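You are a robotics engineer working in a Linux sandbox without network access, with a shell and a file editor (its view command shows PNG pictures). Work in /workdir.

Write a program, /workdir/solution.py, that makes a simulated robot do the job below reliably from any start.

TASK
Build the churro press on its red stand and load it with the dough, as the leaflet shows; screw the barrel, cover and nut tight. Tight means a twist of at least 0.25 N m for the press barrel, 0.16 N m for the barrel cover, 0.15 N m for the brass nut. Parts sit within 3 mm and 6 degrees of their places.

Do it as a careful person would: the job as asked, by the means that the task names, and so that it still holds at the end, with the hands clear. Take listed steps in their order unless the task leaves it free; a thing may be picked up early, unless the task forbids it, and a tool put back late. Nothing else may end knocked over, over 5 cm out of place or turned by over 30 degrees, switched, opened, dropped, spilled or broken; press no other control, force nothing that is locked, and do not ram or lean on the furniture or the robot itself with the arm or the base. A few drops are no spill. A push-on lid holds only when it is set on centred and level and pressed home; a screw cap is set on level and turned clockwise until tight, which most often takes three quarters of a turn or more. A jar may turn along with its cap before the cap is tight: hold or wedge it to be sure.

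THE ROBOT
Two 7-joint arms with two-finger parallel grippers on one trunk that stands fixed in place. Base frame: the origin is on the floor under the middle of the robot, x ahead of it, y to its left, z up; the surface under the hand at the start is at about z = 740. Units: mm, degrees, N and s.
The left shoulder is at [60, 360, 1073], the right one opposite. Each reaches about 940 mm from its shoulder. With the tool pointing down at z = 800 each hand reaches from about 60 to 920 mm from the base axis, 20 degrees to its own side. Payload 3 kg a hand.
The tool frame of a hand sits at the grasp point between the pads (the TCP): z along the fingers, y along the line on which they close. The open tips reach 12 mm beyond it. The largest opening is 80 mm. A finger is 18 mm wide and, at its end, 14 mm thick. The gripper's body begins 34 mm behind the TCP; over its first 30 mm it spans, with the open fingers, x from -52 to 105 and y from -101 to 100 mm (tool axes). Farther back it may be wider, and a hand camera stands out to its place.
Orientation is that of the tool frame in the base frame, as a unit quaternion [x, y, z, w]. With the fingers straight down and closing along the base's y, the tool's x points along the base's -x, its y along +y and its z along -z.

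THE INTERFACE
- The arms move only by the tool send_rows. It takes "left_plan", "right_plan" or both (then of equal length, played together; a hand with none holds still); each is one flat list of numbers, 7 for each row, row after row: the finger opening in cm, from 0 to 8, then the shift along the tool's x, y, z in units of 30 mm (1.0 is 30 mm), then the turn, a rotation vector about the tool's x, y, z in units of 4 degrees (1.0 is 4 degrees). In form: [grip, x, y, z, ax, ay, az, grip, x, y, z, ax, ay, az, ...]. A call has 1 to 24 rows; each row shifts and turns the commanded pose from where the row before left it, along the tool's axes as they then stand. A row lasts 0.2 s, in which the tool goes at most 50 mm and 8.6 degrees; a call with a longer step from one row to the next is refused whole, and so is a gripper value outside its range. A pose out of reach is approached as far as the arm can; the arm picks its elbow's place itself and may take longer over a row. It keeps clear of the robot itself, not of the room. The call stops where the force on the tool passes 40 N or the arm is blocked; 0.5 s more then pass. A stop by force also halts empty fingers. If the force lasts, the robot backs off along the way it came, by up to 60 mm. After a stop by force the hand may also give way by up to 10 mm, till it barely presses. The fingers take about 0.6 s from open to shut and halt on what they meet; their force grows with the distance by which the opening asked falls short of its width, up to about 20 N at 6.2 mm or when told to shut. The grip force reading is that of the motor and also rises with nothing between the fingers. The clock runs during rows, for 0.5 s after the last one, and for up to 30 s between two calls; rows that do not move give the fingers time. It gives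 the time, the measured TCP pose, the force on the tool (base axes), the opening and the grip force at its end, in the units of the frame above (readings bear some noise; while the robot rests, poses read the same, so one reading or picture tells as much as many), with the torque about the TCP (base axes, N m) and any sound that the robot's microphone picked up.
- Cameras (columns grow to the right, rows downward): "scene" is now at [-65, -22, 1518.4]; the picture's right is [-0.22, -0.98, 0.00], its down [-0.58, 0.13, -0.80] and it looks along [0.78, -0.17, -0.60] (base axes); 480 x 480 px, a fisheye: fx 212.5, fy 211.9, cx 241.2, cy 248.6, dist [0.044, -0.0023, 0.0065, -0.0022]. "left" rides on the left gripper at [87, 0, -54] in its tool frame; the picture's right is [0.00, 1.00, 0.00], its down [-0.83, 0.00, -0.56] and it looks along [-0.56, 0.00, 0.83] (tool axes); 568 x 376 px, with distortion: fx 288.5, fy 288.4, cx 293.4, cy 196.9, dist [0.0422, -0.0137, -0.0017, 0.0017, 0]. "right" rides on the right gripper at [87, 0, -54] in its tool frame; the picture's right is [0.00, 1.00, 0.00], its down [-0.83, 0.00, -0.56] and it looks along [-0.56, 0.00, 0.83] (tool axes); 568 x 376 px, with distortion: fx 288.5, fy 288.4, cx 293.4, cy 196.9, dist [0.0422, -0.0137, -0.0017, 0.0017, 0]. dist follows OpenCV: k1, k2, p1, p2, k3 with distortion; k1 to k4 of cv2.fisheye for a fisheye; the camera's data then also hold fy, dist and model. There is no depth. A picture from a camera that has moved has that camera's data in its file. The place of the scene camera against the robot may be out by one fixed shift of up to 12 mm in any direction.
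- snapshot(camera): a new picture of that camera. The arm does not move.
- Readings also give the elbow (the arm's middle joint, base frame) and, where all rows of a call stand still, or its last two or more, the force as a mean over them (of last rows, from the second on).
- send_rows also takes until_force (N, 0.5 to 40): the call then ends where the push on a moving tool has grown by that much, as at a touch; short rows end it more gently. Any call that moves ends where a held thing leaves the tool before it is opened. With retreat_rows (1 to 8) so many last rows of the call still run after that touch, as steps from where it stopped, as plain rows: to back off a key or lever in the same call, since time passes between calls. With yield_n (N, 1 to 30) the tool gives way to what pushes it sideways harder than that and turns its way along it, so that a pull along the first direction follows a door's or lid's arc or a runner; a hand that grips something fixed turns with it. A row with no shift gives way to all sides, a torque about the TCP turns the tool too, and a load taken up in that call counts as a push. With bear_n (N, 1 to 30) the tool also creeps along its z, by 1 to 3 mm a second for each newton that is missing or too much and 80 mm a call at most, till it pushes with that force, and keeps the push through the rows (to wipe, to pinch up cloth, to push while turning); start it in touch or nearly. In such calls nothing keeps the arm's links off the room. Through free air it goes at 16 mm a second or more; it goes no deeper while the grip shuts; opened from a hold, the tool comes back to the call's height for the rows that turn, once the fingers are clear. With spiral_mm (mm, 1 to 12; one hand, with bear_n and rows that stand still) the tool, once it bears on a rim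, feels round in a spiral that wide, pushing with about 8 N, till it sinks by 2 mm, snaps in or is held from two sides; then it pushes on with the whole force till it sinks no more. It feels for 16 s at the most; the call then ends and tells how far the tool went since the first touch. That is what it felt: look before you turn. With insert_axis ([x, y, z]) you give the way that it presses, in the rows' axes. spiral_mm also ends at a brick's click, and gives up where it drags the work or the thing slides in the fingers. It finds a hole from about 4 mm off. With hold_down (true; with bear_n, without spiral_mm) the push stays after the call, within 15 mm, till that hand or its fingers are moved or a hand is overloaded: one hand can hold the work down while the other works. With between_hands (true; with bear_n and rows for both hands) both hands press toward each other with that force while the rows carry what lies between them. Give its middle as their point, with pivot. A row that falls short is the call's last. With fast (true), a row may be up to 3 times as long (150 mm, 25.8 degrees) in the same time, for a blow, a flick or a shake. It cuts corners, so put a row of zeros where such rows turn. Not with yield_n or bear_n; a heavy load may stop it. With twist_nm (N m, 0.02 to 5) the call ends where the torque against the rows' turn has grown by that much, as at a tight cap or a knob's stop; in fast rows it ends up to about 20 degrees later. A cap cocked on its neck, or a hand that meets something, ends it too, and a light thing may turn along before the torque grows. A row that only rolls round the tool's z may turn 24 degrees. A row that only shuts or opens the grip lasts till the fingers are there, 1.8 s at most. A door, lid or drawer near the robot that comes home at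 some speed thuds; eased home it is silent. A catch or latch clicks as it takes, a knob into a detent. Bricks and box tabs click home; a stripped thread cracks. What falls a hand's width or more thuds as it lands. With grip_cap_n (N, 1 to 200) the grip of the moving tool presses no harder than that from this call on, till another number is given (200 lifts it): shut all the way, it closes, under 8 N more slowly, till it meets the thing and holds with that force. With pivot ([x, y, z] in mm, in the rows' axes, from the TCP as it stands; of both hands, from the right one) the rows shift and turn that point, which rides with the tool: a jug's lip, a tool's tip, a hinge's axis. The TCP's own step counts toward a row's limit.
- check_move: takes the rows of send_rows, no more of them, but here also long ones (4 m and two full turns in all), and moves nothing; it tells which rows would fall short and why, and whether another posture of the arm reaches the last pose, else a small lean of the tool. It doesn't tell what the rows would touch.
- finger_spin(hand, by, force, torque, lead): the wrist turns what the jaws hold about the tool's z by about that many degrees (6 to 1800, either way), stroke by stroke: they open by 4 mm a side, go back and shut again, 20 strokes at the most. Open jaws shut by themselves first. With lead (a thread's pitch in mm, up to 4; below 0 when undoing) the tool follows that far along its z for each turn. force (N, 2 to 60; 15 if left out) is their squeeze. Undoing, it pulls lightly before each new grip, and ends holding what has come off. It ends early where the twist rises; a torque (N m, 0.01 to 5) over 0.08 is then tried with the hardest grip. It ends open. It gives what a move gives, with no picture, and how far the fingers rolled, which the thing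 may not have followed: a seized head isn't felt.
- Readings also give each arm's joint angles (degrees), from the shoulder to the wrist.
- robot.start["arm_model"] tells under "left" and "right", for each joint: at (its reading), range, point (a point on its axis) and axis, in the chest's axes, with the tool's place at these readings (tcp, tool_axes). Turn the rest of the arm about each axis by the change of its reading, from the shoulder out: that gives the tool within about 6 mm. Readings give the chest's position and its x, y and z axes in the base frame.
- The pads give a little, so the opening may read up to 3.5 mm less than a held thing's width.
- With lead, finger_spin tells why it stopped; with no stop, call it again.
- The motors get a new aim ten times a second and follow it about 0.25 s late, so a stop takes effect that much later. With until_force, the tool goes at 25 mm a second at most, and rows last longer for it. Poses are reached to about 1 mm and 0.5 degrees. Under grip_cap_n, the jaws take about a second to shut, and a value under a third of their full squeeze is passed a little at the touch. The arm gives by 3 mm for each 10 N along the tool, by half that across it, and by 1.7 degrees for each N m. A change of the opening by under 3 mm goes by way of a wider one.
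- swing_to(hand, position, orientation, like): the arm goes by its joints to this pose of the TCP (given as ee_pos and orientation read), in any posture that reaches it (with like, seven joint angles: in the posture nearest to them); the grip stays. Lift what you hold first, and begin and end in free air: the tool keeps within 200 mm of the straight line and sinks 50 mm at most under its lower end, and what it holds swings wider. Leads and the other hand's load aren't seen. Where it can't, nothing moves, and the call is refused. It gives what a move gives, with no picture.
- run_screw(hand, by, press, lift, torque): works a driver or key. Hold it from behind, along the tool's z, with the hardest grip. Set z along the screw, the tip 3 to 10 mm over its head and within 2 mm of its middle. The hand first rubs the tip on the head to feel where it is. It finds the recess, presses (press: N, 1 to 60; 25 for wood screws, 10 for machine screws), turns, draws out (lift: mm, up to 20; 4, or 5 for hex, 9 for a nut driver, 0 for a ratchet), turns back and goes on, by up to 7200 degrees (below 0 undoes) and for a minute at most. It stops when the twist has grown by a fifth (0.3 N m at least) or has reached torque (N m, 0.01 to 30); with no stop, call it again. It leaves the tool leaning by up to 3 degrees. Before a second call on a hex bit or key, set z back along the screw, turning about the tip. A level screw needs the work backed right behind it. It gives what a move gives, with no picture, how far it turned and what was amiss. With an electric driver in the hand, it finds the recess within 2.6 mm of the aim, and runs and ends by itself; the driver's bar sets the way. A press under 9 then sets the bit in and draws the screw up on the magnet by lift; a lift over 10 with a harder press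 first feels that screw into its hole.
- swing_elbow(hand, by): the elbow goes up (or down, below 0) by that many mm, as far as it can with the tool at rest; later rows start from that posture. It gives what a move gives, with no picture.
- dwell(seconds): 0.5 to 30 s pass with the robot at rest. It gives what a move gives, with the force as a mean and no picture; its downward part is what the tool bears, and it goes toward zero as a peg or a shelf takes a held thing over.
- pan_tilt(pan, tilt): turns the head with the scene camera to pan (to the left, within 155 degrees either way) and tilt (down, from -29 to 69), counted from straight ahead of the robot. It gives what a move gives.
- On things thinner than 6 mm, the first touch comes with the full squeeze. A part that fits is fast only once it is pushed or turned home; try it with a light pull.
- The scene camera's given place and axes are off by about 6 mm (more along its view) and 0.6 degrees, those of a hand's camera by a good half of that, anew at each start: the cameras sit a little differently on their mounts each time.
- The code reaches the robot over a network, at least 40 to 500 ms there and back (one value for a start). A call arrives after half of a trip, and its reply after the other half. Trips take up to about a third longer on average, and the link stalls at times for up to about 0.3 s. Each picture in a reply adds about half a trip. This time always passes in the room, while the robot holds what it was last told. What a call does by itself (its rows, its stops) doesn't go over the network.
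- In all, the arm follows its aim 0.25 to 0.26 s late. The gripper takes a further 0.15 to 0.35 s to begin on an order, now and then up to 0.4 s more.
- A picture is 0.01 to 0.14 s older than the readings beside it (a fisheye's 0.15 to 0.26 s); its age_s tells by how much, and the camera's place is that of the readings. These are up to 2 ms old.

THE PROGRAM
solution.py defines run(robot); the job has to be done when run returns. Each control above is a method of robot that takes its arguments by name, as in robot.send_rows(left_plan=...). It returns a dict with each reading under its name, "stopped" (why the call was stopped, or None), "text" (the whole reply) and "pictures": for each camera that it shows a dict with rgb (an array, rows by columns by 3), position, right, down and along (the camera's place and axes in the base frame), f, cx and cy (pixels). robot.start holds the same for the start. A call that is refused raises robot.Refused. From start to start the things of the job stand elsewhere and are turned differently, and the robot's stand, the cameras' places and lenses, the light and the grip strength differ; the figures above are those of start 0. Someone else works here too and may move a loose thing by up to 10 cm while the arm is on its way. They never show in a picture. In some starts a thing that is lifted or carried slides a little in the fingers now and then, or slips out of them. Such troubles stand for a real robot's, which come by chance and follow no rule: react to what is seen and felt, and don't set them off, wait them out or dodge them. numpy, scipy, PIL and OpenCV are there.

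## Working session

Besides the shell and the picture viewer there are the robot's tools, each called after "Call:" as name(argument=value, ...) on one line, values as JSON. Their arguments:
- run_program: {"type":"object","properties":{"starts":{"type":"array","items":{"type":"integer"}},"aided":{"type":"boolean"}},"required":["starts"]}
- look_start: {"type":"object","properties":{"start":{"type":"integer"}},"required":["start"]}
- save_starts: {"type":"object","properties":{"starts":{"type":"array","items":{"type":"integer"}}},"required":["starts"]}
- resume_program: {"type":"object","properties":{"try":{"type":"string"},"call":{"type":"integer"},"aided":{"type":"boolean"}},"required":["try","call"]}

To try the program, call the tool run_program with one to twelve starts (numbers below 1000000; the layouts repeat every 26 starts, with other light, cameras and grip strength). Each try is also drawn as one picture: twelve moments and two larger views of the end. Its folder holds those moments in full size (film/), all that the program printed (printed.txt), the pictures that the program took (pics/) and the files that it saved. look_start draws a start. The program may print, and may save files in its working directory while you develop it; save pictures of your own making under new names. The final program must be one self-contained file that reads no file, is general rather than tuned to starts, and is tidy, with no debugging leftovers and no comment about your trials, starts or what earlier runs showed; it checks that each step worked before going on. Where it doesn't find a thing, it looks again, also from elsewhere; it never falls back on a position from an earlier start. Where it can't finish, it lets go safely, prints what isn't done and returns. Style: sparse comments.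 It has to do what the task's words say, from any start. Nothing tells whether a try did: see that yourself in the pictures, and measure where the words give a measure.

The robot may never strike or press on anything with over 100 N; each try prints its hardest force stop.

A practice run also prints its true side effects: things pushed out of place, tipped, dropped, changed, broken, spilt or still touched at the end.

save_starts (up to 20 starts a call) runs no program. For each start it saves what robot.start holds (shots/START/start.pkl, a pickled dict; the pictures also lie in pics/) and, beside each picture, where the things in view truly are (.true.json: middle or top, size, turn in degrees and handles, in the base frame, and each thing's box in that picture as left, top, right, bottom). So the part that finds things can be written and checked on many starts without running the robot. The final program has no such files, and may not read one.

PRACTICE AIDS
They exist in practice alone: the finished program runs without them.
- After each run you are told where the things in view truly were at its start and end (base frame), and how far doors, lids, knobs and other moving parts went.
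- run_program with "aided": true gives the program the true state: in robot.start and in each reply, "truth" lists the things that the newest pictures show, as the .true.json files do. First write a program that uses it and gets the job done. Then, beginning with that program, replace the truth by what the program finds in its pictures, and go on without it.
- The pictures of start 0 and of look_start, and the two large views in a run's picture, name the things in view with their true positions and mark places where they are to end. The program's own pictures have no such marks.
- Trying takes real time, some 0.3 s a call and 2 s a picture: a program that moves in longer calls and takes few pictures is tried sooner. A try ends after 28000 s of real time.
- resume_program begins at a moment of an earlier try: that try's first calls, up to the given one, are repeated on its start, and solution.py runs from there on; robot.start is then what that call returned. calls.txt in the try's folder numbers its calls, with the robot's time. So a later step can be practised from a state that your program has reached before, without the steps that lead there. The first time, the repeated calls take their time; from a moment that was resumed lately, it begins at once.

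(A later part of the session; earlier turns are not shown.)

```bash
cd /workdir && cat src/d_motion.py
```

```text
# ---------------------------------------------------------------- the arms

LINK_RADIUS = 68.0


def span(load):
    """How wide a body in the tool's frame is between the pads."""
    x, y, z = load.cloud.T
    return 2 * np.abs(y[(np.abs(x) < 10) & (np.abs(z) < 12.5)]).max(initial=0)


class Lost(Trouble):
    """The held part left the fingers."""


class Link:
    """Passes calls to the robot and keeps its latest readings."""

    def __init__(self, robot):
        self.robot = robot
        self.now = robot.start

    def __call__(self, control, **arguments):
        try:
            reply = getattr(self.robot, control)(**arguments)
        except self.robot.Refused as refusal:
            raise Trouble(f'{control} was refused: {refusal}') from None
        if 'left_ee_pos' in reply:
            self.now = reply
        return reply


class Kinematics:
    def __init__(self, start, name):
        model = start['arm_model'][name]
        self.side = 1 if name == 'left' else -1
        self.zero, self.limits = np.array(model['at']), np.array(model['range'])
        self.points = np.array(model['point']) + start['chest position']
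        self.axes = np.array(model['axis']) / norm(model['axis'])[:, None]
        self.tool = Frame(np.array(model['tcp']) + start['chest position'], np.array(model['tool_axes']).T)
        self.shoulder = self.points[0]

    def forward(self, joints):
        """For each posture, the tool's place and axes, and a point on every joint with its axis."""
        angles = np.radians(joints - self.zero)[..., None, None]
        cross = np.cross(np.eye(3), self.axes[:, None])
        turns = np.eye(3) + np.sin(angles) * cross + (1 - np.cos(angles)) * (cross @ cross)
        for i in range(1, 7):
            turns[:, i] = turns[:, i - 1] @ turns[:, i]
        links = np.diff([*self.points, self.tool.pos], axis=0)
        chain = self.shoulder + np.cumsum(np.einsum('nkij,kj->nki', turns, links), 1)
        points = np.concatenate([np.tile(self.shoulder, (len(joints), 1, 1)), chain[:, :-1]], 1)
        return chain[:, -1], turns[:, -1] @ self.tool.rot, points, np.einsum('nkij,kj->nki', turns, self.axes)

    def heading(self, pos):
        return bearing(pos - self.shoulder)

    def solve(self, poses):
        """Joint angles near the usual posture, and whether they reach each pose."""
        pos = np.array([p.pos for p in poses])
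        rot = np.array([p.frame.rot for p in poses])
        heading = np.array([self.heading(p.pos) for p in poses])
        seed = np.tile([0.0, 15, 0, 110, 0, 55, 0], (len(poses), 1))
        seed[:, 0] = -self.side * heading * 0.7
        seed[:, 2] = -self.side * heading * 0.3
        seed[:, 6] = self.side * (np.array([p.yaw for p in poses]) - heading)
        low, high = self.limits.T + [[6], [-6]]
        low[3] = 36
        joints = np.clip(seed, low, high)
        for pull in [0.02] * 10 + [0.0] * 8:
            at, axes_at, points, axes = self.forward(joints)
            error = np.hstack([(pos - at) / 4, np.degrees(np.cross(axes_at, rot, axis=1).sum(2)) / 2])
            jac = np.concatenate([np.radians(np.cross(axes, at[:, None] - points)) / 4, axes], 2)
            step = np.linalg.solve(jac @ jac.transpose(0, 2, 1) + (pull + 0.003) * np.eye(7),
                                   jac @ error[..., None] + pull * (seed - joints)[..., None])[..., 0]
            step *= np.minimum(1, 25 / (np.abs(step).max(1, keepdims=True) + 1e-9))
            joints = np.clip(joints + step, low, high)
        same_winding = np.abs(joints[:, 6] - seed[:, 6]) < 110
        return joints, (norm(error) < 0.3) & same_winding

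    def strain(self, joints, tilts):
        """How awkward each posture is, about 0 in the middle of the ranges. A tilted tool needs a bent wrist."""
        bend = joints[:, 5] - np.interp(np.abs(tilts), (0, 25), (-33, 8))
        room = np.minimum(joints - self.limits[:, 0], self.limits[:, 1] - joints)
        room[:, 3] = np.minimum(room[:, 3] + 10, joints[:, 3] - 22)
        room[:, 5] = np.minimum(room[:, 5], bend + 5)
        cost = (np.maximum(0, 1 - room / 40) ** 2).sum(1) * 2 + (joints[:, 4] / 200) ** 2
        return np.where(bend > 8, cost, np.inf)

    def limbs(self, joints):
        """For each posture, points along the middle of the links."""
        pos, rot, points, _ = self.forward(joints)
        chain = np.concatenate([points[:, [2, 3, 5]], (pos - 207 * rot[:, :, 2])[:, None]], 1)
        return np.concatenate([chain[:, :-1] * (1 - t) + chain[:, 1:] * t for t in np.linspace(0, 1, 7)], 1)

    def cloud(self, joints, tool, opening):
        directions = unit(np.moveaxis(np.mgrid[-1:2, -1:2, -1:2], 0, -1).reshape(-1, 3))
        links = self.limbs(joints[None])[0][:, None] + LINK_RADIUS * directions
        return np.vstack([links.reshape(-1, 3), tool.points(Shape('hand', PALM + fingers(opening)).cloud)])


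class Arm:
    def __init__(self, link, name):
        self.link, self.name = link, name
        self.kin = Kinematics(link.robot.start, name)
        self.side = self.kin.side
        self.rest = Pose(vec(450, self.side * 520, 1100), 0.0)
        self.rest_cloud = self.kin.cloud(self.kin.solve([self.rest])[0][0], self.rest.frame, 80)
        self.load = None
        self.busy = False
        self.jaws = min(self.opening, 80.0)
        self.sync()

    def read(self, key):
        return np.array(self.link.now[f'{self.name}_{key}'], float)

    @property
    def frame(self):
        return Frame(self.read('ee_pos'), Rotation.from_quat(self.read('orientation')).as_matrix())

    @property
    def pose(self):
        pos, rot = self.frame
        wound = self.kin.heading(pos) + self.side * self.read('joint angles')[6]
        yaw = wound + wrap(bearing(rot[:, 1]) - 90 - wound)
        return Pose(pos, yaw, float(np.degrees(np.arctan2(rot[2, 0], -rot[2, 2]))))

    @property
    def opening(self):
        return float(self.read('opening'))

    @property
    def dropped(self):
        return self.load is not None and self.opening < max(3, span(self.load) - 14)

    @property
    def cloud(self):
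        return self.kin.cloud(self.read('joint angles'), self.frame, self.opening)

    def sync(self):
        self.aim, self.aim_frame = self.pose, self.frame

    def send(self, poses, **options):
        """Plays one row for each pose and returns why it stopped, if it did."""
        for first in range(0, len(poses), 24):
            rows = []
            for pose in poses[first:first + 24]:
                step = self.aim_frame.inverse().then(pose.frame)
                rows += [self.jaws / 10, *step.pos / 30, *rotvec(step.rot) / 4]
                self.aim, self.aim_frame = pose, pose.frame
            try:
                reply = self.link('send_rows', **{f'{self.name}_plan': [float(v) for v in rows]}, **options)
            except Trouble:
                self.sync()
                raise
            stop = reply['stopped'] or ('out of reach' if 'out of reach' in reply['text'] else None)
            if stop or 'bear_n' in options:
                self.sync()
            if self.dropped:
                raise Lost(f'the {self.load.shape.name} slipped out of the fingers')
            if stop:
                return stop
        return None

    def line(self, goals, speed=40.0, spin=8.0):
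        """Rows through the goals, easing in and out of each leg."""
        poses, last = [], self.aim
        for goal in goals:
            swing = np.hypot(goal.yaw - last.yaw, goal.tilt - last.tilt)
            only_rolls = abs(goal.tilt) + abs(last.tilt) < 0.01 and norm(goal.pos - last.pos) < 0.01
            count = max(norm(goal.pos - last.pos) / speed, swing / (2.5 * spin if only_rolls else spin))
            steps = np.ones(max(1, int(np.ceil(count + (1 if count > 1.5 else 0)))))
            if count > 1.5:
                steps[[0, -1]] = 0.6, 0.4
                steps = np.append(steps, 0)
            poses += [last.towards(goal, t) for t in np.cumsum(steps) / steps.sum()]
            last = goal
        return poses

    def move(self, *goals, speed=40.0, spin=7.5):
        stop = self.send(self.line(goals, speed, spin))
        if stop:
            raise Trouble(f'the {self.name} arm was held up: {stop}')

    def feel(self, goal, force=6.0, speed=5.0):
        """Moves slowly and tells whether it met something on the way. One stop alone may be noise."""
        last = None
        while self.send(self.line([goal], speed), until_force=force):
            if last is not None and norm(self.aim.pos - last) < 1:
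                return True
            last, speed = self.aim.pos, min(speed, 2.5)
        return False

    def pause(self, rows=1, **options):
        return self.send([self.aim] * rows, **options)

    def settle(self, goal):
        """Comes to rest at the goal, correcting by the measured pose."""
        self.move(goal, speed=20)
        for _ in range(3):
            self.pause()
            if self.pose.near(goal, 0.5, 0.4):
                break
            self.sync()
            self.move(goal)

    def set_jaws(self, width):
        self.jaws = float(np.clip(width, 0, 80))
        self.pause()
        return self.opening

    def twist(self):
        """The steady torque about the vertical."""
        self.pause(2)
        readings = [self.link('dwell', seconds=0.5)[f'{self.name}_wrist_torque'][2] for _ in range(2)]
        return abs(np.mean([*readings, self.read('wrist_torque')[2]]))
```

```bash
cd /workdir && cat src/e_plan.py
```

```text
# ---------------------------------------------------------------- planning

Move = namedtuple('Move', 'cost arm pose hover opening end', defaults=[None])
PALM_POINTS = Shape('palm', PALM).rims[0]


def reach_below(tilt):
    """How far the lowest corner of a finger lies under the grasp point."""
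    return 12 * np.cos(np.radians(tilt)) + 9.5 * abs(np.sin(np.radians(tilt)))


def gripped(body, pose):
    """The body in the tool's frame once the pads have centred it."""
    body = body.moved(pose.frame.inverse())
    axis = body.frame.rot[:, 2]
    if abs(axis[1]) < 0.7:
        body = body.moved(Frame(np.zeros(3), turn(np.degrees(np.cross(axis, unit(axis * [1, 0, 1]))))))
    return body.moved(Frame(body.middle * [0, -1, 0], np.eye(3)))


def usual_load(part, tilt):
    pose = Pose(UP * (part.tips + reach_below(tilt)), 0.0, tilt)
    return gripped(Body(part, Frame(np.zeros(3), np.eye(3))), pose)


def levelling(load):
    """The tilt of the tool at which the load stands upright or, failing that, lies flat; and whether it stands."""
    x, y, z = load.frame.rot[:, 2]
    tilt = float(np.degrees(np.arctan2(x, -z)))
    if abs(y) > 0.7:
        return 0.0, False
    return (tilt, True) if abs(tilt) < 62 else (wrap(tilt + 90, 180), False)


def setting(load, spot, yaw):
    """The tool pose in which the load rests on the spot."""
    pose = Pose(np.zeros(3), float(yaw), levelling(load)[0])
    body = load.moved(pose.frame)
    return pose._replace(pos=spot - vec(body.middle[:2], body.cloud[:, 2].min()))


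def windings(arm, spot, yaw, step):
    """The yaws that many degrees apart which the wrist might reach over the spot, clockwise."""
    first = yaw + step * np.floor((arm.kin.heading(spot) + 205 - yaw) / step)
    return np.arange(first, arm.kin.heading(spot) - 205, -step)


def cheapest(moves):
    return min((move for move in moves if move and np.isfinite(move.cost)), key=lambda move: move.cost, default=None)


class Space:
    """The points that an arm has to keep clear of."""

    def __init__(self, arm, clouds):
        self.kin = arm.kin
        self.points = np.vstack(clouds)
        self.around = cache(lambda cell: self.points[(np.abs(self.points - 60 * np.array(cell)) < 250).all(1)])
        self.tall = cKDTree(self.points[self.points[:, 2] > TABLE + 60], balanced_tree=False)

    def crowding(self, pose, opening, margin=0.0, load=None):
        """A cost that grows as the hand nears things, infinite within the margin."""
        frame = pose.frame
        if frame.pos[2] + (PALM_POINTS @ frame.rot[2]).min() < TABLE + 4 + margin:
            return np.inf
        local = frame.local(self.around(tuple(np.round(frame.points(UP * -70) / 60))))
        if load:
            near = local[norm(local - load.middle) < load.shape.size + margin]
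            if load.moved(frame).cloud[:, 2].min() < TABLE + margin or load.distance(near).min(initial=99) < margin:
                return np.inf
        x, y, z = local.T
        local = local[(x > -75) & (x < 135) & (np.abs(y) < 125) & (z < 35)]
        if not len(local):
            return 0.0
        gaps = np.array([solid.distance(local).min() - allowance
                         for solids, allowance in ((fingers(opening), 0.3), (PALM, 4)) for solid in solids])
        return np.inf if gaps.min() < margin else 0.3 * (np.maximum(0, 1 - gaps / 12) ** 2).sum()

    def postures(self, poses):
        """The joint angles for the poses and what they cost, infinite where the arm cannot take them."""
        joints, reached = self.kin.solve(poses)
        gaps = self.tall.query(self.kin.limbs(joints), distance_upper_bound=120)[0].min(1) - LINK_RADIUS
        costs = self.kin.strain(joints, [pose.tilt for pose in poses]) + ramp(-gaps, -45, -8)
        return joints, np.where(reached & (gaps > 8), costs, np.inf)

    def efforts(self, poses, hovers):
        return self.postures(poses + hovers)[1].reshape(2, -1).max(0)

    def descent(self, pose, hover, opening):
        return max(self.crowding(pose.towards(hover, t), opening) for t in (0, 0.3, 0.65, 1))

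    def passable(self, start, goal, opening, margin, load):
        count = 2 + int(max(norm(goal.pos - start.pos) / 22, np.hypot(goal.yaw - start.yaw, goal.tilt - start.tilt) / 10))
        poses = [start.towards(goal, t) for t in np.linspace(0, 1, count)]
        if margin and any(self.crowding(pose, opening, margin, load) == np.inf for pose in poses):
            return False
        joints, costs = self.postures(poses)
        return np.isfinite(costs[1:]).all() and np.abs(np.diff(joints, axis=0)).max() < 45


class Planner:
    def __init__(self, scene, arms):
        self.scene, self.arms = scene, arms
        self.chance = np.random.default_rng(0)
        self.whims = {}
        self.variety = 0.0

    def partner(self, arm):
        return self.arms[arm is self.arms[0]]

    def space(self, arm, bodies, extra=()):
        other = self.partner(arm)
        return Space(arm, [body.cloud for body in bodies]
                     + [BACK_SHELF.cloud, other.cloud if other.busy else other.rest_cloud, *extra])

    def vary(self, amount):
        """Makes later choices differ from the ones that failed."""
        self.variety, self.whims = amount, {}

    def preference(self, arm, pose):
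        key = arm.name, round(pose.yaw / 30), round(pose.tilt / 10)
        whim = self.whims.setdefault(key, self.chance.random())
        return self.variety * whim + abs(pose.yaw - arm.aim.yaw) / 2000 - 0.15 * pose.near(arm.aim.at(pose.pos[2]), 12, 5)

    def route(self, arm, goal):
        """Waypoints that rise, cross over and come down to the goal."""
        start, load = arm.aim, arm.load
        space = self.space(arm, self.scene.others(load and load.shape))
        opening = max(arm.jaws, arm.opening)
        ups, downs = ([pose] + [pose.raised(rise) for rise in (25, 60, 110, 170, 240, 320) if pose.pos[2] + rise < 1170]
                      for pose in (start, goal))
        middle, shoulder = start.towards(goal, 0.5), arm.kin.shoulder
        vias = [Pose(vec(shoulder[:2] + reach * unit(middle.pos[:2] - shoulder[:2]), height), middle.yaw)
                for reach in (450, 600) for height in (950, 1090, 1170)]
        nodes = ups + downs + vias
        first, last, via = np.split(np.arange(len(nodes)), [len(ups), len(ups) + len(downs)])

        def length(path):
            return norm(np.diff([start.pos, *(nodes[i].pos for i in path), goal.pos], axis=0)).sum() + 100 * len(path)

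        @cache
        def passable(a, b, margin):
            return a == b or space.passable(nodes[a], nodes[b], opening, margin, load)

        paths = sorted([*product(first, last), *product(first, via, last)], key=length)
        for margin, path in product((20, 8), paths):
            if (passable(0, path[0], 0) and passable(path[-1], len(ups), 0)
                    and all(passable(a, b, margin) for a, b in zip(path, path[1:]))):
                return [nodes[i] for i in path if i not in (0, len(ups))] + [goal]
        raise Trouble(f'the {arm.name} hand finds no clear way')

    def grips(self, arm, body):
        """The ways to take hold of a body, each with a cost and the body as the hand would treat it."""
        part = body.shape
        if body.frame.lean < 45:
            yaws = windings(arm, body.middle, body.frame.yaw if part.period else 0, 180 if part is HANDLE else 15)
            for tilt, shift, yaw in product((0, 12, -12, 24, -24, 50), (0, 32, -32) if part is HANDLE else (0,), yaws):
                spot = body.frame.points(vec(shift, 0, part.tips)) + UP * reach_below(tilt)
                yield abs(tilt) / 25 + abs(shift) / 30, Pose(spot, yaw, tilt), body
        else:
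            flipped = Body(part, body.frame.then(Frame(UP * part.height, about_y(180))))
            ways = [(body, 0, depth) for depth in (0.2, 0.45)]
            if part is DOUGH:
                ways += [(flipped, 0, 0.2), (flipped, 0, 0.45), (body, 90, 0.5)]
            for (lying, across, depth), tilt in product(ways, (0, 12, 24, 40, 50, -12, -24)):
                for yaw in windings(arm, body.middle, bearing(lying.frame.rot[:, 2]) + across, 180):
                    spot = lying.frame.points(UP * part.height * (1 - depth))
                    spot[2] = max(spot[2], TABLE + 1.5 + reach_below(tilt))
                    yield depth, Pose(spot, yaw, tilt), lying

    def grasp(self, part, destination=None, obstacles=None):
        """The best way to pick the part up so that it can go on to the destination, or None."""
        body = self.scene.bodies[part]
        obstacles = self.scene.others(part) if obstacles is None else obstacles
        if any(overlaps(body.moved(Frame(UP * rise, np.eye(3))), [other], 1.5, 1) for rise in (8, 20)
               for other in obstacles if other.shape in self.scene.loose and other.middle[2] > body.middle[2]):
            return None
        options, onward, best = [], {}, None
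        top = body.cloud[:, 2].max()
        for arm in self.arms:
            space = self.space(arm, obstacles)
            costs, poses, bodies = zip(*self.grips(arm, body))
            hovers = [pose.at(max(top + 12 + reach_below(pose.tilt), pose.pos[2] + 35)) for pose in poses]
            costs = space.efforts(list(poses), hovers) + costs + [self.preference(arm, pose) for pose in poses]
            options += [(Move(cost, arm, pose, hover, None), space, held)
                        for cost, pose, hover, held in zip(costs, poses, hovers, bodies) if np.isfinite(cost)]
        for move, space, held in sorted(options, key=lambda option: option[0].cost):
            known = [m.cost for key, m in onward.items() if m and key[0] == move.arm.name]
            ahead = min(known, default=0) if body.frame.lean < 45 else 0
            if best and move.cost + ahead + 0.02 > best[0].cost:
                continue
            load = gripped(held, move.pose)
            if min(solid.distance(load.cloud).min() for solid in PALM) < 1:
                continue
            move = cheapest(move._replace(opening=opening, cost=move.cost + extra + space.descent(move.pose, move.hover, opening))
                            for opening, extra in ((min(80, span(load) + 24), 0), (span(load) + 11, 0.4)))
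            if move and destination:
                kept = load.frame.rot if part is COLLAR else load.frame.rot[:, 2]
                key = move.arm.name, *np.round(vec(load.frame.pos, 10 * kept.ravel()))
                if key not in onward:
                    onward[key] = destination(move.arm, load)
                move = onward[key] and move._replace(cost=move.cost + onward[key].cost)
            if move and (not best or move.cost < best[0].cost):
                best = move, held
        return best and best[0]._replace(end=best[1])

    def lowerings(self, arm, load, spot, yaws, height, space):
        """For each yaw, the move that brings the load down on the spot from that height and lets it go."""
        poses = [setting(load, spot, yaw) for yaw in yaws]
        hovers = [pose.raised(height - spot[2]) for pose in poses]
        opening = span(load) + 13
        return [Move(cost + (space.descent(pose, hover, opening) if np.isfinite(cost) else 0), arm, pose, hover, opening)
                for cost, pose, hover in zip(space.efforts(poses, hovers), poses, hovers)]

    def preferred(self, moves):
        return cheapest(move._replace(cost=move.cost + self.preference(move.arm, move.pose)) for move in moves)

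    def sweep(self, arm, load, spot, height, space, least):
        """The longest clockwise turn of the load on the spot, as a move to its start with the yaw of its end."""
        moves = self.lowerings(arm, load, spot, windings(arm, spot, 0, 10), height, space)
        costs = np.array([move.cost for move in moves])
        runs = ndimage.find_objects(ndimage.label(costs < costs.min() + 0.6)[0])
        run = max((moves[cells] for cells, in runs), key=len, default=[])
        if 10 * (len(run) - 1) < least:
            return None
        return run[0]._replace(cost=costs.min() + 8 / len(run), end=run[-1].pose.yaw)

    def seat(self, arm, load):
        """The best way to bring the load to its seat on the press, or None."""
        part, scene = load.shape, self.scene
        spot, height = scene.on_axis(part.seat), scene.top + 20
        space = self.space(arm, scene.others(part))
        tilt, stands = levelling(load)
        if not stands or abs(tilt) > 30 and part not in (COVER, DOUGH) or part is HANDLE and abs(load.middle[0]) > 20:
            return None
        if part.thread or part is HANDLE:
            return self.sweep(arm, load, spot, height, space, 100 if part is HANDLE else 30)
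        yaws = windings(arm, spot, 0, 20)
        if part is COLLAR:
            yaw = scene.bodies[STAND].frame.yaw - load.moved(setting(load, spot, 0).frame).frame.yaw
            yaws = windings(arm, spot, yaw, 180)
        return self.preferred(self.lowerings(arm, load, spot, yaws, height, space))

    def free_spots(self, part):
        """Roomy places on the table that both arms reach."""
        spots = np.array([(x, y, TABLE) for x in range(370, 730, 20) for y in range(-300, 301, 20)], float)
        room = np.full(len(spots), 75.0)
        for body in self.scene.others(part):
            tall = body.shape is STAND or body.cloud[:, 2].max() > TABLE + 40
            room = np.minimum(room, body.distance(spots + 5 * UP) - part.radius - 60 * tall)
        reaches = np.array([norm(spots[:, :2] - arm.kin.shoulder[:2]) for arm in self.arms])
        worth = room - np.maximum(0, reaches.max(0) - 680) / 2 - np.maximum(0, 450 - reaches.min(0)) / 2
        worth -= norm(spots - self.scene.on_axis(0)) / 50
        chosen = []
        for spot in spots[np.argsort(-worth)[:60]]:
            if all(norm(spot - other) > 70 for other in chosen):
                chosen.append(spot)
        return chosen[:3]

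    def spot(self, arm, load):
        """The best way to stand the load on a free place of the table, or None."""
        space = self.space(arm, self.scene.others(load.shape))
        for rank, spot in enumerate(self.free_spots(load.shape)):
            move = self.preferred(self.lowerings(arm, load, spot, windings(arm, spot, 0, 30), TABLE + 35, space))
            if move:
                return move._replace(cost=move.cost + rank + 4 * (not levelling(load)[1]))
        return None

    def screwing(self, part, arms=None, extra=(), least=30):
        """The best way to grip a mounted part and turn it on, or None."""
        spot = self.scene.seated(part).frame.pos
        moves = []
        for arm in arms or [arm for arm in self.arms if not arm.busy]:
            space = self.space(arm, self.scene.others(part), extra)
            for tilt in (50, 58) if part is COVER else (0, 15, -15):
                move = self.sweep(arm, usual_load(part, tilt), spot, self.scene.top + 15 - part.tips, space, least)
                moves.append(move and move._replace(cost=move.cost + abs(tilt) / 30))
        return cheapest(moves)

    def steadying(self, yaws):
        """The best way for one hand to hold an end of the handle, lying at one of the yaws,
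        that leaves the other hand room to turn the nut."""
        centre = self.scene.on_axis(HANDLE.seat + HANDLE.height / 2)
        options = []
        for arm in self.arms:
            space = self.space(arm, self.scene.others(HANDLE))
            poses = [Pose(centre + np.sign(tilt) * about_z(wound) @ [50, 0, 0], wound, tilt) for yaw in yaws
                     for wound in windings(arm, centre, yaw, 180) for tilt in (60.0, 75.0, 90.0, -60.0, -75.0, -90.0)]
            hovers = [pose.raised(50) for pose in poses]
            joints = arm.kin.solve(poses)[0]
            costs = space.efforts(poses, hovers) + [self.preference(arm, pose) for pose in poses]
            options += [(Move(cost + space.descent(pose, hover, 48), arm, pose, hover, 48.0), posture)
                        for cost, pose, hover, posture in zip(costs, poses, hovers, joints) if np.isfinite(cost)]
        moves = []
        for move, posture in sorted(options, key=lambda option: option[0].cost)[:24]:
            cloud = move.arm.kin.cloud(posture, move.pose.frame, 24)
            other = self.partner(move.arm)
            space = self.space(other, self.scene.others(NUT), [cloud])
            turning = self.sweep(other, usual_load(NUT, 0), self.scene.seated(NUT).frame.pos, self.scene.top + 10, space, 30)
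            moves.append(turning and move._replace(cost=move.cost + turning.cost))
        return cheapest(moves)

    def blocker(self, part):
        """A loose neighbour that has to go before the part can be picked up, or None."""
        scene, body = self.scene, self.scene.bodies[part]
        near = sorted(neighbours(body, [scene.bodies[other] for other in scene.loose], 110),
                      key=lambda other: other.distance(body.cloud).min())
        movable = [other.shape for other in near if self.grasp(other.shape, self.spot)]
        freeing = [shape for shape in movable if self.grasp(part, self.spot, scene.others(part, shape))]
        return (freeing + movable + [None])[0]

    def shut_in(self, part):
        """Whether the growing press will keep the hands from the part by the time that it is needed."""
        fixed = self.scene.others(*STEPS) + [self.scene.seated(earlier) for earlier in STEPS[:STEPS.index(part)]]
        return not self.grasp(part, None, fixed)
```

```bash
cd /workdir && cat src/f_task.py; cat devhooks.py; cat build.sh
```

```text
# ---------------------------------------------------------------- the job

VIEWPOINTS = [[(430, 440, 1120, 0, 15), (430, 130, 1120, 0, 15), (660, 90, 1080, 25, 0), (680, 470, 1080, -35, 0)],
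              [(380, 300, 1080, 50, 10), (520, 60, 1090, -50, 20), (700, 200, 1080, -90, 10), (640, 520, 1060, 40, 15)],
              [(330, 420, 1000, -60, 20), (380, 60, 1080, 70, 25), (700, 60, 1080, 80, 25), (740, 400, 1040, 0, 20)]]


class Job:
    def __init__(self, robot):
        self.link = Link(robot)
        self.arms = [Arm(self.link, name) for name in ('left', 'right')]
        self.cameras = {arm.name: Camera() for arm in self.arms}
        self.scene = Scene()
        self.plan = Planner(self.scene, self.arms)
        self.done = []

    # Getting about and looking

    def park(self, arm):
        if not arm.aim.near(arm.rest, 10, 5):
            arm.move(*self.plan.route(arm, arm.rest))

    def travel(self, arm, goal):
        other = self.plan.partner(arm)
        if not other.busy:
            self.park(other)
        if arm.aim.near(goal, 10, 8):
            arm.move(goal)
        else:
            arm.move(*self.plan.route(arm, goal), speed=30 if arm.load else 42)

    def photograph(self, arm):
        arm.pause(2)
        picture = self.link('snapshot', camera=arm.name)['pictures'][arm.name]
        if arm.load:
            self.scene.bodies[arm.load.shape] = arm.load.moved(arm.frame)
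        return View(self.cameras[arm.name], picture, arm.frame, arm.opening)

    def photographs(self, arm, poses):
        """Pictures from those of the poses that the arm can get to."""
        views = []
        for pose in poses:
            try:
                self.travel(arm, pose)
            except Trouble:
                continue
            views.append(self.photograph(arm))
        return views

    def survey(self):
        """Looks over the table, from new places each time, until everything is found."""
        views = []
        for viewpoints in VIEWPOINTS:
            for arm in self.arms:
                arm.jaws = 80.0
                views += self.photographs(arm, [Pose(vec(x, arm.side * y, z), arm.side * yaw, tilt)
                                                for x, y, z, yaw, tilt in viewpoints])
            self.scene.find_all(views)
            if not set(self.scene.missing) - {BOARD}:
                return views
        raise Trouble('not found: ' + ', '.join(shape.name for shape in self.scene.missing))

    def get_bearings(self):
        views = self.survey()
        self.scene.calibrate(views)
        above = self.scene.on_axis(170)
        for arm in reversed(self.arms):
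            heading = arm.kin.heading(above)
            views += self.photographs(arm, [Pose(above, heading + arm.side * yaw) for yaw in (-110, -20, 70)])
        self.scene.calibrate(views)

    def look(self, arm, wanted):
        """Updates the scene from where the hand is; `wanted` is a loose part or the stand."""
        scene, view = self.scene, self.photograph(arm)
        held = arm.load and arm.load.shape
        if held:
            scene.bodies[held] = scene.in_hand(held, view, arm.aim.yaw)
            arm.load = scene.bodies[held].moved(arm.frame.inverse())
        if wanted is STAND and not scene.track_press(view):
            raise Trouble('the stand is not where it was')
        if wanted in scene.loose and not scene.track(wanted, view):
            del scene.bodies[wanted]
            raise Trouble(f'the {wanted.name} is not where it was')
        scene.notice_changes(view, wanted, held)

    def approach(self, choose, wanted):
        """Hovers over the chosen place until a look from there no longer changes the choice."""
        last = None
        for _ in range(6):
            move = choose()
            if not move:
                raise Trouble('no hand can get there')
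            if last and move.arm is last.arm and move.hover.near(last.hover, 7, 8):
                return move
            if not move.arm.load:
                move.arm.jaws = move.opening
            self.travel(move.arm, move.hover)
            self.look(move.arm, wanted)
            last = move
        raise Trouble('things keep moving')

    # Picking up and setting down

    def close_on(self, move, body):
        arm, part = move.arm, body.shape
        arm.jaws = move.opening
        arm.settle(move.hover)
        if arm.feel(move.pose, force=7) and arm.aim.pos[2] > move.pose.pos[2] + 2:
            raise Trouble(f'the fingers met something on the way to the {part.name}')
        arm.settle(move.pose)
        self.shut(arm, body)

    def shut(self, arm, body):
        width = arm.set_jaws(0)
        if not -4.5 < width - span(gripped(body, arm.aim)) < 4:
            raise Trouble(f'the fingers closed on {width:.0f} mm instead of on the {body.shape.name}')

    def take(self, part, destination):
        move = self.approach(lambda: self.plan.grasp(part, destination), part)
        arm = move.arm
        self.close_on(move, move.end)
        arm.load = gripped(move.end, arm.pose)
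        arm.move(move.pose.raised(12), speed=8)
        arm.move(move.hover, speed=20)
        return arm

    def let_go(self, arm, opening, height):
        if arm.load:
            self.scene.bodies[arm.load.shape] = arm.load.moved(arm.frame)
        arm.load, arm.busy = None, False
        arm.set_jaws(opening)
        if arm.aim.pos[2] < height:
            arm.move(arm.aim.raised(8), speed=8)
            arm.move(arm.aim.at(max(height, arm.aim.pos[2])), speed=25)

    def put_down(self, arm):
        part = arm.load.shape
        move = self.approach(lambda: self.plan.spot(arm, arm.load), None)
        arm.move(move.hover, move.pose.raised(6), speed=15)
        if not arm.feel(move.pose.raised(-4), force=4, speed=2) and arm.load.moved(arm.frame).cloud[:, 2].min() > TABLE:
            raise Trouble(f'the {part.name} did not reach the table')
        self.let_go(arm, move.opening, arm.load.moved(arm.frame).cloud[:, 2].max() + 30)
        body = self.scene.bodies[part]
        self.scene.bodies[part] = resting(part, about_z(body.frame.yaw) if body.frame.lean < 45 else body.frame.rot, body.middle)

    def set_aside(self, part):
        self.put_down(self.take(part, self.plan.spot))

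    def make_room(self):
        for part in self.scene.loose:
            if self.plan.shut_in(part):
                self.free(part)
                self.set_aside(part)

    def free(self, part):
        for _ in range(3):
            if self.plan.grasp(part, self.plan.spot):
                return
            blocker = self.plan.blocker(part)
            if blocker:
                self.set_aside(blocker)
        raise Trouble(f'no hand can get at the {part.name}')

    # Mounting

    def lower(self, move):
        """Lowers the load onto its seat, feeling for the way in, and tells whether it got there."""
        arm, goal = move.arm, move.pose
        part = arm.load.shape

        def short():
            return arm.pose.pos[2] - goal.pos[2] > 1.8

        def straighten():
            arm.pause(2)
            arm.sync()

        down = [float(v) for v in -goal.frame.rot[2]]
        arm.settle(move.hover)
        arm.settle(move.hover.raised(-15))
        if part is DOUGH:
            arm.feel(goal, force=4)
        elif not arm.feel(goal.raised(3), force=5) or arm.aim.pos[2] < goal.pos[2] + 5:
            arm.feel(goal.raised(-3.5), force=4, speed=1.5)
        if short() and not (part is HANDLE and arm.pose.pos[2] - goal.pos[2] < 16):
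            arm.pause(4, bear_n=6, spiral_mm=3.5, insert_axis=down)
            straighten()
        if short() and part is HANDLE and arm.pose.pos[2] - goal.pos[2] < 16:
            arm.send(arm.line([arm.aim._replace(yaw=goal.yaw - 100)], spin=1.4), bear_n=4, insert_axis=down)
            straighten()
        if short():
            arm.feel(arm.aim.at(goal.pos[2] - 2), force=5, speed=2.5)
        return not short()

    def insert(self, arm):
        part = arm.load.shape
        for _ in range(3):
            move = self.approach(lambda: self.plan.seat(arm, arm.load), STAND)
            if self.lower(move):
                break
            arm.move(arm.aim.at(move.hover.pos[2]), speed=12)
        else:
            raise Trouble(f'the {part.name} does not go into its place')
        if part.thread:
            arm.load = None
            self.scene.bodies[part] = self.scene.seated(part)
            self.scene.mounted.append(part)
            self.stroke(arm, part, move.end, push=1.0)
            arm.set_jaws(move.opening)
        else:
            self.let_go(arm, move.opening, max(self.scene.top, TABLE + part.seat + part.height) + 50)
            self.check(arm, part)

    def check(self, arm, part):
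        view = self.photograph(arm)
        self.scene.bodies[part] = self.scene.seated(part)
        self.scene.track_press(view)
        if part is DOUGH:
            self.scene.mounted.append(part)
        elif not self.scene.confirm(part, view):
            raise Trouble(f'the {part.name} does not show in its place')

    def mount(self, part):
        for _ in range(3):
            if self.plan.grasp(part, self.plan.seat):
                break
            self.free(part)
            if not self.plan.grasp(part, self.plan.seat):
                self.set_aside(part)
        self.insert(self.take(part, self.plan.seat))

    # Screwing

    def stroke(self, arm, part, end, push=0.0, spin=7.5):
        """Turns the gripped part clockwise to that yaw, or until it is tight, and tells whether it is."""
        pitch, wanted = part.thread
        goal = arm.aim._replace(yaw=end).raised(-push - pitch * (arm.aim.yaw - end) / 360)
        if push:
            arm.move(arm.aim.raised(-push))
        for _ in range(8):
            if not arm.send(arm.line([goal], spin=spin), twist_nm=0.85 * wanted):
                break
            for nudges in range(14):
                twist = arm.twist()
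                if twist >= wanted:
                    return True
                if twist < 0.13 and nudges > 1 or arm.aim.yaw < end:
                    break
                arm.send([arm.aim._replace(yaw=arm.aim.yaw - 0.7)])
            if arm.aim.yaw < end + 3:
                break
        return False

    def grip_to_turn(self, part, least=30):
        """Grips a mounted part at the start of a stroke and returns the move."""
        move = self.plan.screwing(part, least=least)
        if not move:
            raise Trouble(f'no hand can turn the {part.name}')
        arm = move.arm
        move = move._replace(pose=move.pose.raised(part.thread.pitch * (move.pose.yaw - move.end) / 360))
        if not self.regrip(move, part):
            self.clear_press()
            arm.jaws = move.opening
            self.travel(arm, move.hover)
            self.look(arm, STAND)
            axis = self.scene.on_axis(0)[:2]
            move = move._replace(pose=move.pose._replace(pos=vec(axis, move.pose.pos[2])),
                                 hover=move.hover._replace(pos=vec(axis, move.hover.pos[2])))
            self.close_on(move, self.scene.seated(part))
        return move

    def regrip(self, move, part):
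        """Winds the open hand back round the part and grips it again, if the hand is there already."""
        arm = move.arm
        if not arm.aim._replace(yaw=move.pose.yaw).near(move.pose, 9, 3):
            return False
        arm.set_jaws(move.opening)
        arm.pause()
        arm.sync()
        arm.move(move.pose._replace(yaw=arm.aim.yaw))
        arm.settle(move.pose)
        self.shut(arm, self.scene.seated(part))
        return True

    def clear_press(self):
        for arm in self.arms:
            if not arm.busy and norm(arm.aim.pos[:2] - self.scene.on_axis(0)[:2]) < 70:
                self.let_go(arm, max(arm.jaws, arm.opening + 13), self.scene.top + 40)

    def screw(self, part, most, spin=7.5, least=30):
        """Turns a mounted part by at most that many degrees and tells whether it got tight."""
        move, turned = self.grip_to_turn(part, least), 0
        while not self.stroke(move.arm, part, move.end, spin=spin):
            turned += move.pose.yaw - move.end
            if turned >= most:
                return move.arm, False
            self.regrip(move, part)
        return move.arm, True

    def tighten(self, part):
        arm, tight = self.screw(part, 360 * (part.sink / part.thread.pitch + 2))
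        self.clear_press()
        if not tight:
            raise Trouble(f'the {part.name} does not get tight')
        self.check(arm, part)

    def turn_handle(self, yaw, within):
        """Turns the handle to that yaw by the nut, which takes it along once it has run down."""
        for _ in range(12):
            move = self.grip_to_turn(NUT)
            for _ in range(2):
                self.scene.bodies[HANDLE] = self.scene.handle_on_press(self.photograph(move.arm))
                behind = (self.scene.bodies[HANDLE].frame.yaw - yaw + 2 * within) % 180 - 2 * within
                if abs(behind) < within:
                    self.clear_press()
                    return
                self.stroke(move.arm, NUT, max(move.end, move.arm.aim.yaw - behind))
        raise Trouble('the handle does not turn into place')

    def tighten_nut(self):
        """The plunger turns freely, so one hand holds the handle while the other tightens the nut."""
        self.screw(NUT, 360 * NUT.sink / NUT.thread.pitch)
        move = self.plan.steadying(range(0, 180, 15))
        if not move:
            raise Trouble('no hand can hold the handle')
        self.turn_handle(move.pose.yaw, 5)
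        move = self.plan.steadying([self.scene.bodies[HANDLE].frame.yaw])
        if not move:
            raise Trouble('no hand can hold the handle as it lies')
        helper = move.arm
        helper.jaws = move.opening
        self.travel(helper, move.hover)
        self.close_on(move, self.scene.bodies[HANDLE])
        helper.busy = True
        arm, tight = self.screw(NUT, 720, spin=2.0, least=20)
        self.clear_press()
        self.park(arm)
        self.let_go(helper, move.opening, move.hover.pos[2])
        if not tight:
            raise Trouble('the brass nut does not get tight')

    # Keeping going

    def recover(self):
        """Frees the hands and looks for whatever has gone missing."""
        for arm in self.arms:
            arm.sync()
            if arm.dropped:
                self.scene.bodies.pop(arm.load.shape, None)
                arm.load = None
            if arm.load:
                self.put_down(arm)
            else:
                self.let_go(arm, min(80, max(arm.jaws, arm.opening + 13)), arm.aim.pos[2] + 40)
        if set(self.scene.missing) - {BOARD}:
            self.survey()

    def persist(self, what, action, attempts=6):
        for attempt in range(attempts):
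            try:
                if attempt:
                    self.recover()
                self.plan.vary(0.5 * attempt)
                return action()
            except Trouble as trouble:
                print(f'{what}: {trouble}')
        raise Trouble(f'gave up on this step: {what}')

    def step(self, part):
        if part not in self.scene.mounted:
            if part in (COLLAR, BARREL):
                self.make_room()
            self.mount(part)
        if part is NUT:
            self.tighten_nut()
        elif part.thread:
            self.tighten(part)

    def work(self):
        self.persist('finding the parts', self.get_bearings, 2)
        for part in STEPS:
            self.persist(part.name, lambda: self.step(part))
            self.done.append(part.name)
        self.persist('lining up the handle', lambda: self.turn_handle(self.scene.bodies[STAND].frame.yaw, 2))

    def withdraw(self):
        for action in (self.recover_hands, *(lambda arm=arm: self.park(arm) for arm in self.arms)):
            try:
                action()
            except Trouble as trouble:
                print(f'withdrawing: {trouble}')

    def recover_hands(self):
        for arm in self.arms:
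            if arm.load:
                self.put_down(arm)
            arm.busy = False
        self.clear_press()


def run(robot):
    job = Job(robot)
    try:
        job.work()
        print('The press is built, loaded and screwed tight.')
    except Trouble as trouble:
        print(f'{trouble}. Not done:', ', '.join(part.name for part in STEPS if part.name not in job.done))
    job.withdraw()


# ---- development hooks
import functools, json, pickle, time, traceback
np.set_printoptions(precision=1, suppress=True, linewidth=220)
_LOG = open('log.txt', 'w')
_S = dict(depth=0, n=0, truth={}, job=None, shots=[], pics=0)
_SH = dict(stand=STAND, collar=COLLAR, nozzle=NOZZLE, ring=RING, barrel=BARREL, roll=DOUGH, plunger=PLUNGER, cover=COVER, handle=HANDLE, nut=NUT, board=BOARD)


def _log(*a):
    print(' ' * _S['depth'] + ' '.join(str(x) for x in a), file=_LOG, flush=True)


def _fmt(x):
    if isinstance(x, Shape): return x.name
    if isinstance(x, Arm): return x.name
    if isinstance(x, Pose): return '(%s y%.1f t%.1f)' % (x.pos, x.yaw, x.tilt)
    if isinstance(x, Move): return 'Move(%.1f %s %s o%.0f %s)' % (x.cost, x.arm.name, _fmt(x.pose), x.opening or 0, _fmt(x.end))
    if isinstance(x, Body): return '<%s %s y%.0f l%.1f>' % (x.shape.name, x.middle, x.frame.yaw, x.frame.lean)
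    if isinstance(x, float): return '%.3g' % x
    if isinstance(x, (list, tuple)): return '[' + ' '.join(map(_fmt, x)) + ']'
    if isinstance(x, View) or callable(x): return ''
    return str(x)


_call = Link.__call__


def _logged_call(self, control, **kw):
    _S['n'] += 1
    try:
        r = _call(self, control, **kw)
    except Trouble as e:
        _log('#%d REFUSED' % _S['n'], control, e); raise
    if control == 'snapshot':
        _S['seen'] = r.get('truth') or []
        return r
    job = _S['job']
    names = [k[:-5] for k in kw if k.endswith('_plan')] or ([kw['hand']] if 'hand' in kw else ['left', 'right'])
    known = ('chest', 'head', 'elbow', 'joint', 'time', 'ee_pos', 'orientation', 'force', 'torque', 'opening', 'stopped in', 'stops so', 'truth')
    extra = [l for l in r['text'].split('\n') if l and not any(k in l.split(':')[0] for k in known)]
    s = '#%d t%.1f %s' % (_S['n'], r['time'], control[:5])
    for a in job.arms:
        if a.name in names:
            m = a.read('wrist_torque')
            s += ' %s%s %s F%s M[%.2f %.2f %.2f] w%.1f' % (a.name[0], len(kw.get(a.name + '_plan', [])) // 7 or '', _fmt(a.pose), a.read('force'), *m, a.opening)
    _log(s, *['%s=%s' % (k, _fmt(v)) for k, v in kw.items() if not k.endswith('_plan') and k != 'insert_axis'], *[e[:200] for e in extra], ('STOP ' + r['stopped'][:110]) if r['stopped'] else '')
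    return r


Link.__call__ = _logged_call


def _trace(cls, name):
    f = getattr(cls, name)

    @functools.wraps(f)
    def g(self, *a, **k):
        _log('>', name, *map(_fmt, a), *['%s=%s' % (x, _fmt(y)) for x, y in k.items()])
        _S['depth'] += 1
        try:
            r = f(self, *a, **k)
        except Trouble as e:
            _S['depth'] -= 1; _log('!', name, e); raise
        _S['depth'] -= 1
        if r is not None and not isinstance(r, list): _log('<', name, _fmt(r))
        return r
    setattr(cls, name, g)


for _n, _f in list(vars(Job).items()):
    if callable(_f) and not _n.startswith('_') and _n not in ('photograph', 'park', 'persist', 'work'):
        _trace(Job, _n)
for _n in ('find', 'confirm', 'track', 'track_press', 'in_hand', 'handle_on_press', 'calibrate'):
    if hasattr(Scene, _n): _trace(Scene, _n)
_trace(Arm, 'twist')
_photo = Job.photograph


def _pack(scene):
    return {s.name: (b.frame.pos, b.frame.rot) for s, b in scene.bodies.items()}


def _compare(job, things):
    out = []
    for t in things:
        sh = _SH.get(t['name'].split()[-1])
        if sh in job.scene.bodies:
            b = job.scene.bodies[sh]
            d = b.middle - t['centre']
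            dy = wrap(b.frame.yaw - t['yaw'], 180) if sh.period else 0
            if norm(d) > 1.6 or abs(dy) > 1.5 or t['tilt'] > 1 or sh in job.scene.mounted[-1:]:
                out.append('%s d%s dy%.0f T%s y%.0f t%.0f;' % (t['name'].split()[-1], d, dy, np.array(t['centre']), t['yaw'], t['tilt']))
    if out: _log('TRUTH', *out)


def _logged_photo(self, arm):
    v = _photo(self, arm)
    _S['shots'].append(dict(n=_S['n'], arm=arm.name, tool=tuple(arm.frame), w=arm.opening, error=v.camera.error, table=v.camera.table,
                            bodies=_pack(self.scene), mounted=[p.name for p in self.scene.mounted], truth=_S['seen'], held=arm.load and arm.load.shape.name))
    _log('photo #%d' % _S['n'], arm.name, 'j', arm.read('joint angles').round())
    return v


Job.photograph = _logged_photo


def _after(cls, name):
    f = getattr(cls, name)

    def g(self, *a, **k):
        try:
            return f(self, *a, **k)
        finally:
            _compare(_S['job'], _S.get('seen', []))
    setattr(cls, name, g)


for _n in ('look', 'check', 'get_bearings'):
    _after(Job, _n)
_init = Job.__init__


def _logged_init(self, robot):
    _S['job'] = self
    _init(self, robot)


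Job.__init__ = _logged_init
_run = run


def run(robot):
    try:
        _run(robot)
    except Exception:
        _log(traceback.format_exc()); print(traceback.format_exc()[-700:])
    finally:
        pickle.dump(_S['shots'], open('shots.pkl', 'wb'))
        print('t=%.0f calls=%d cpu=%.0f' % (_S['job'].link.now['time'], _S['n'], time.process_time()))
#!/bin/sh
cd /workdir; cat src/[a-f]_*.py > solution.py
[ "$1" = final ] || cat devhooks.py >> solution.py
python -c "import ast;ast.parse(open('/workdir/solution.py').read())"; wc -l solution.py
```

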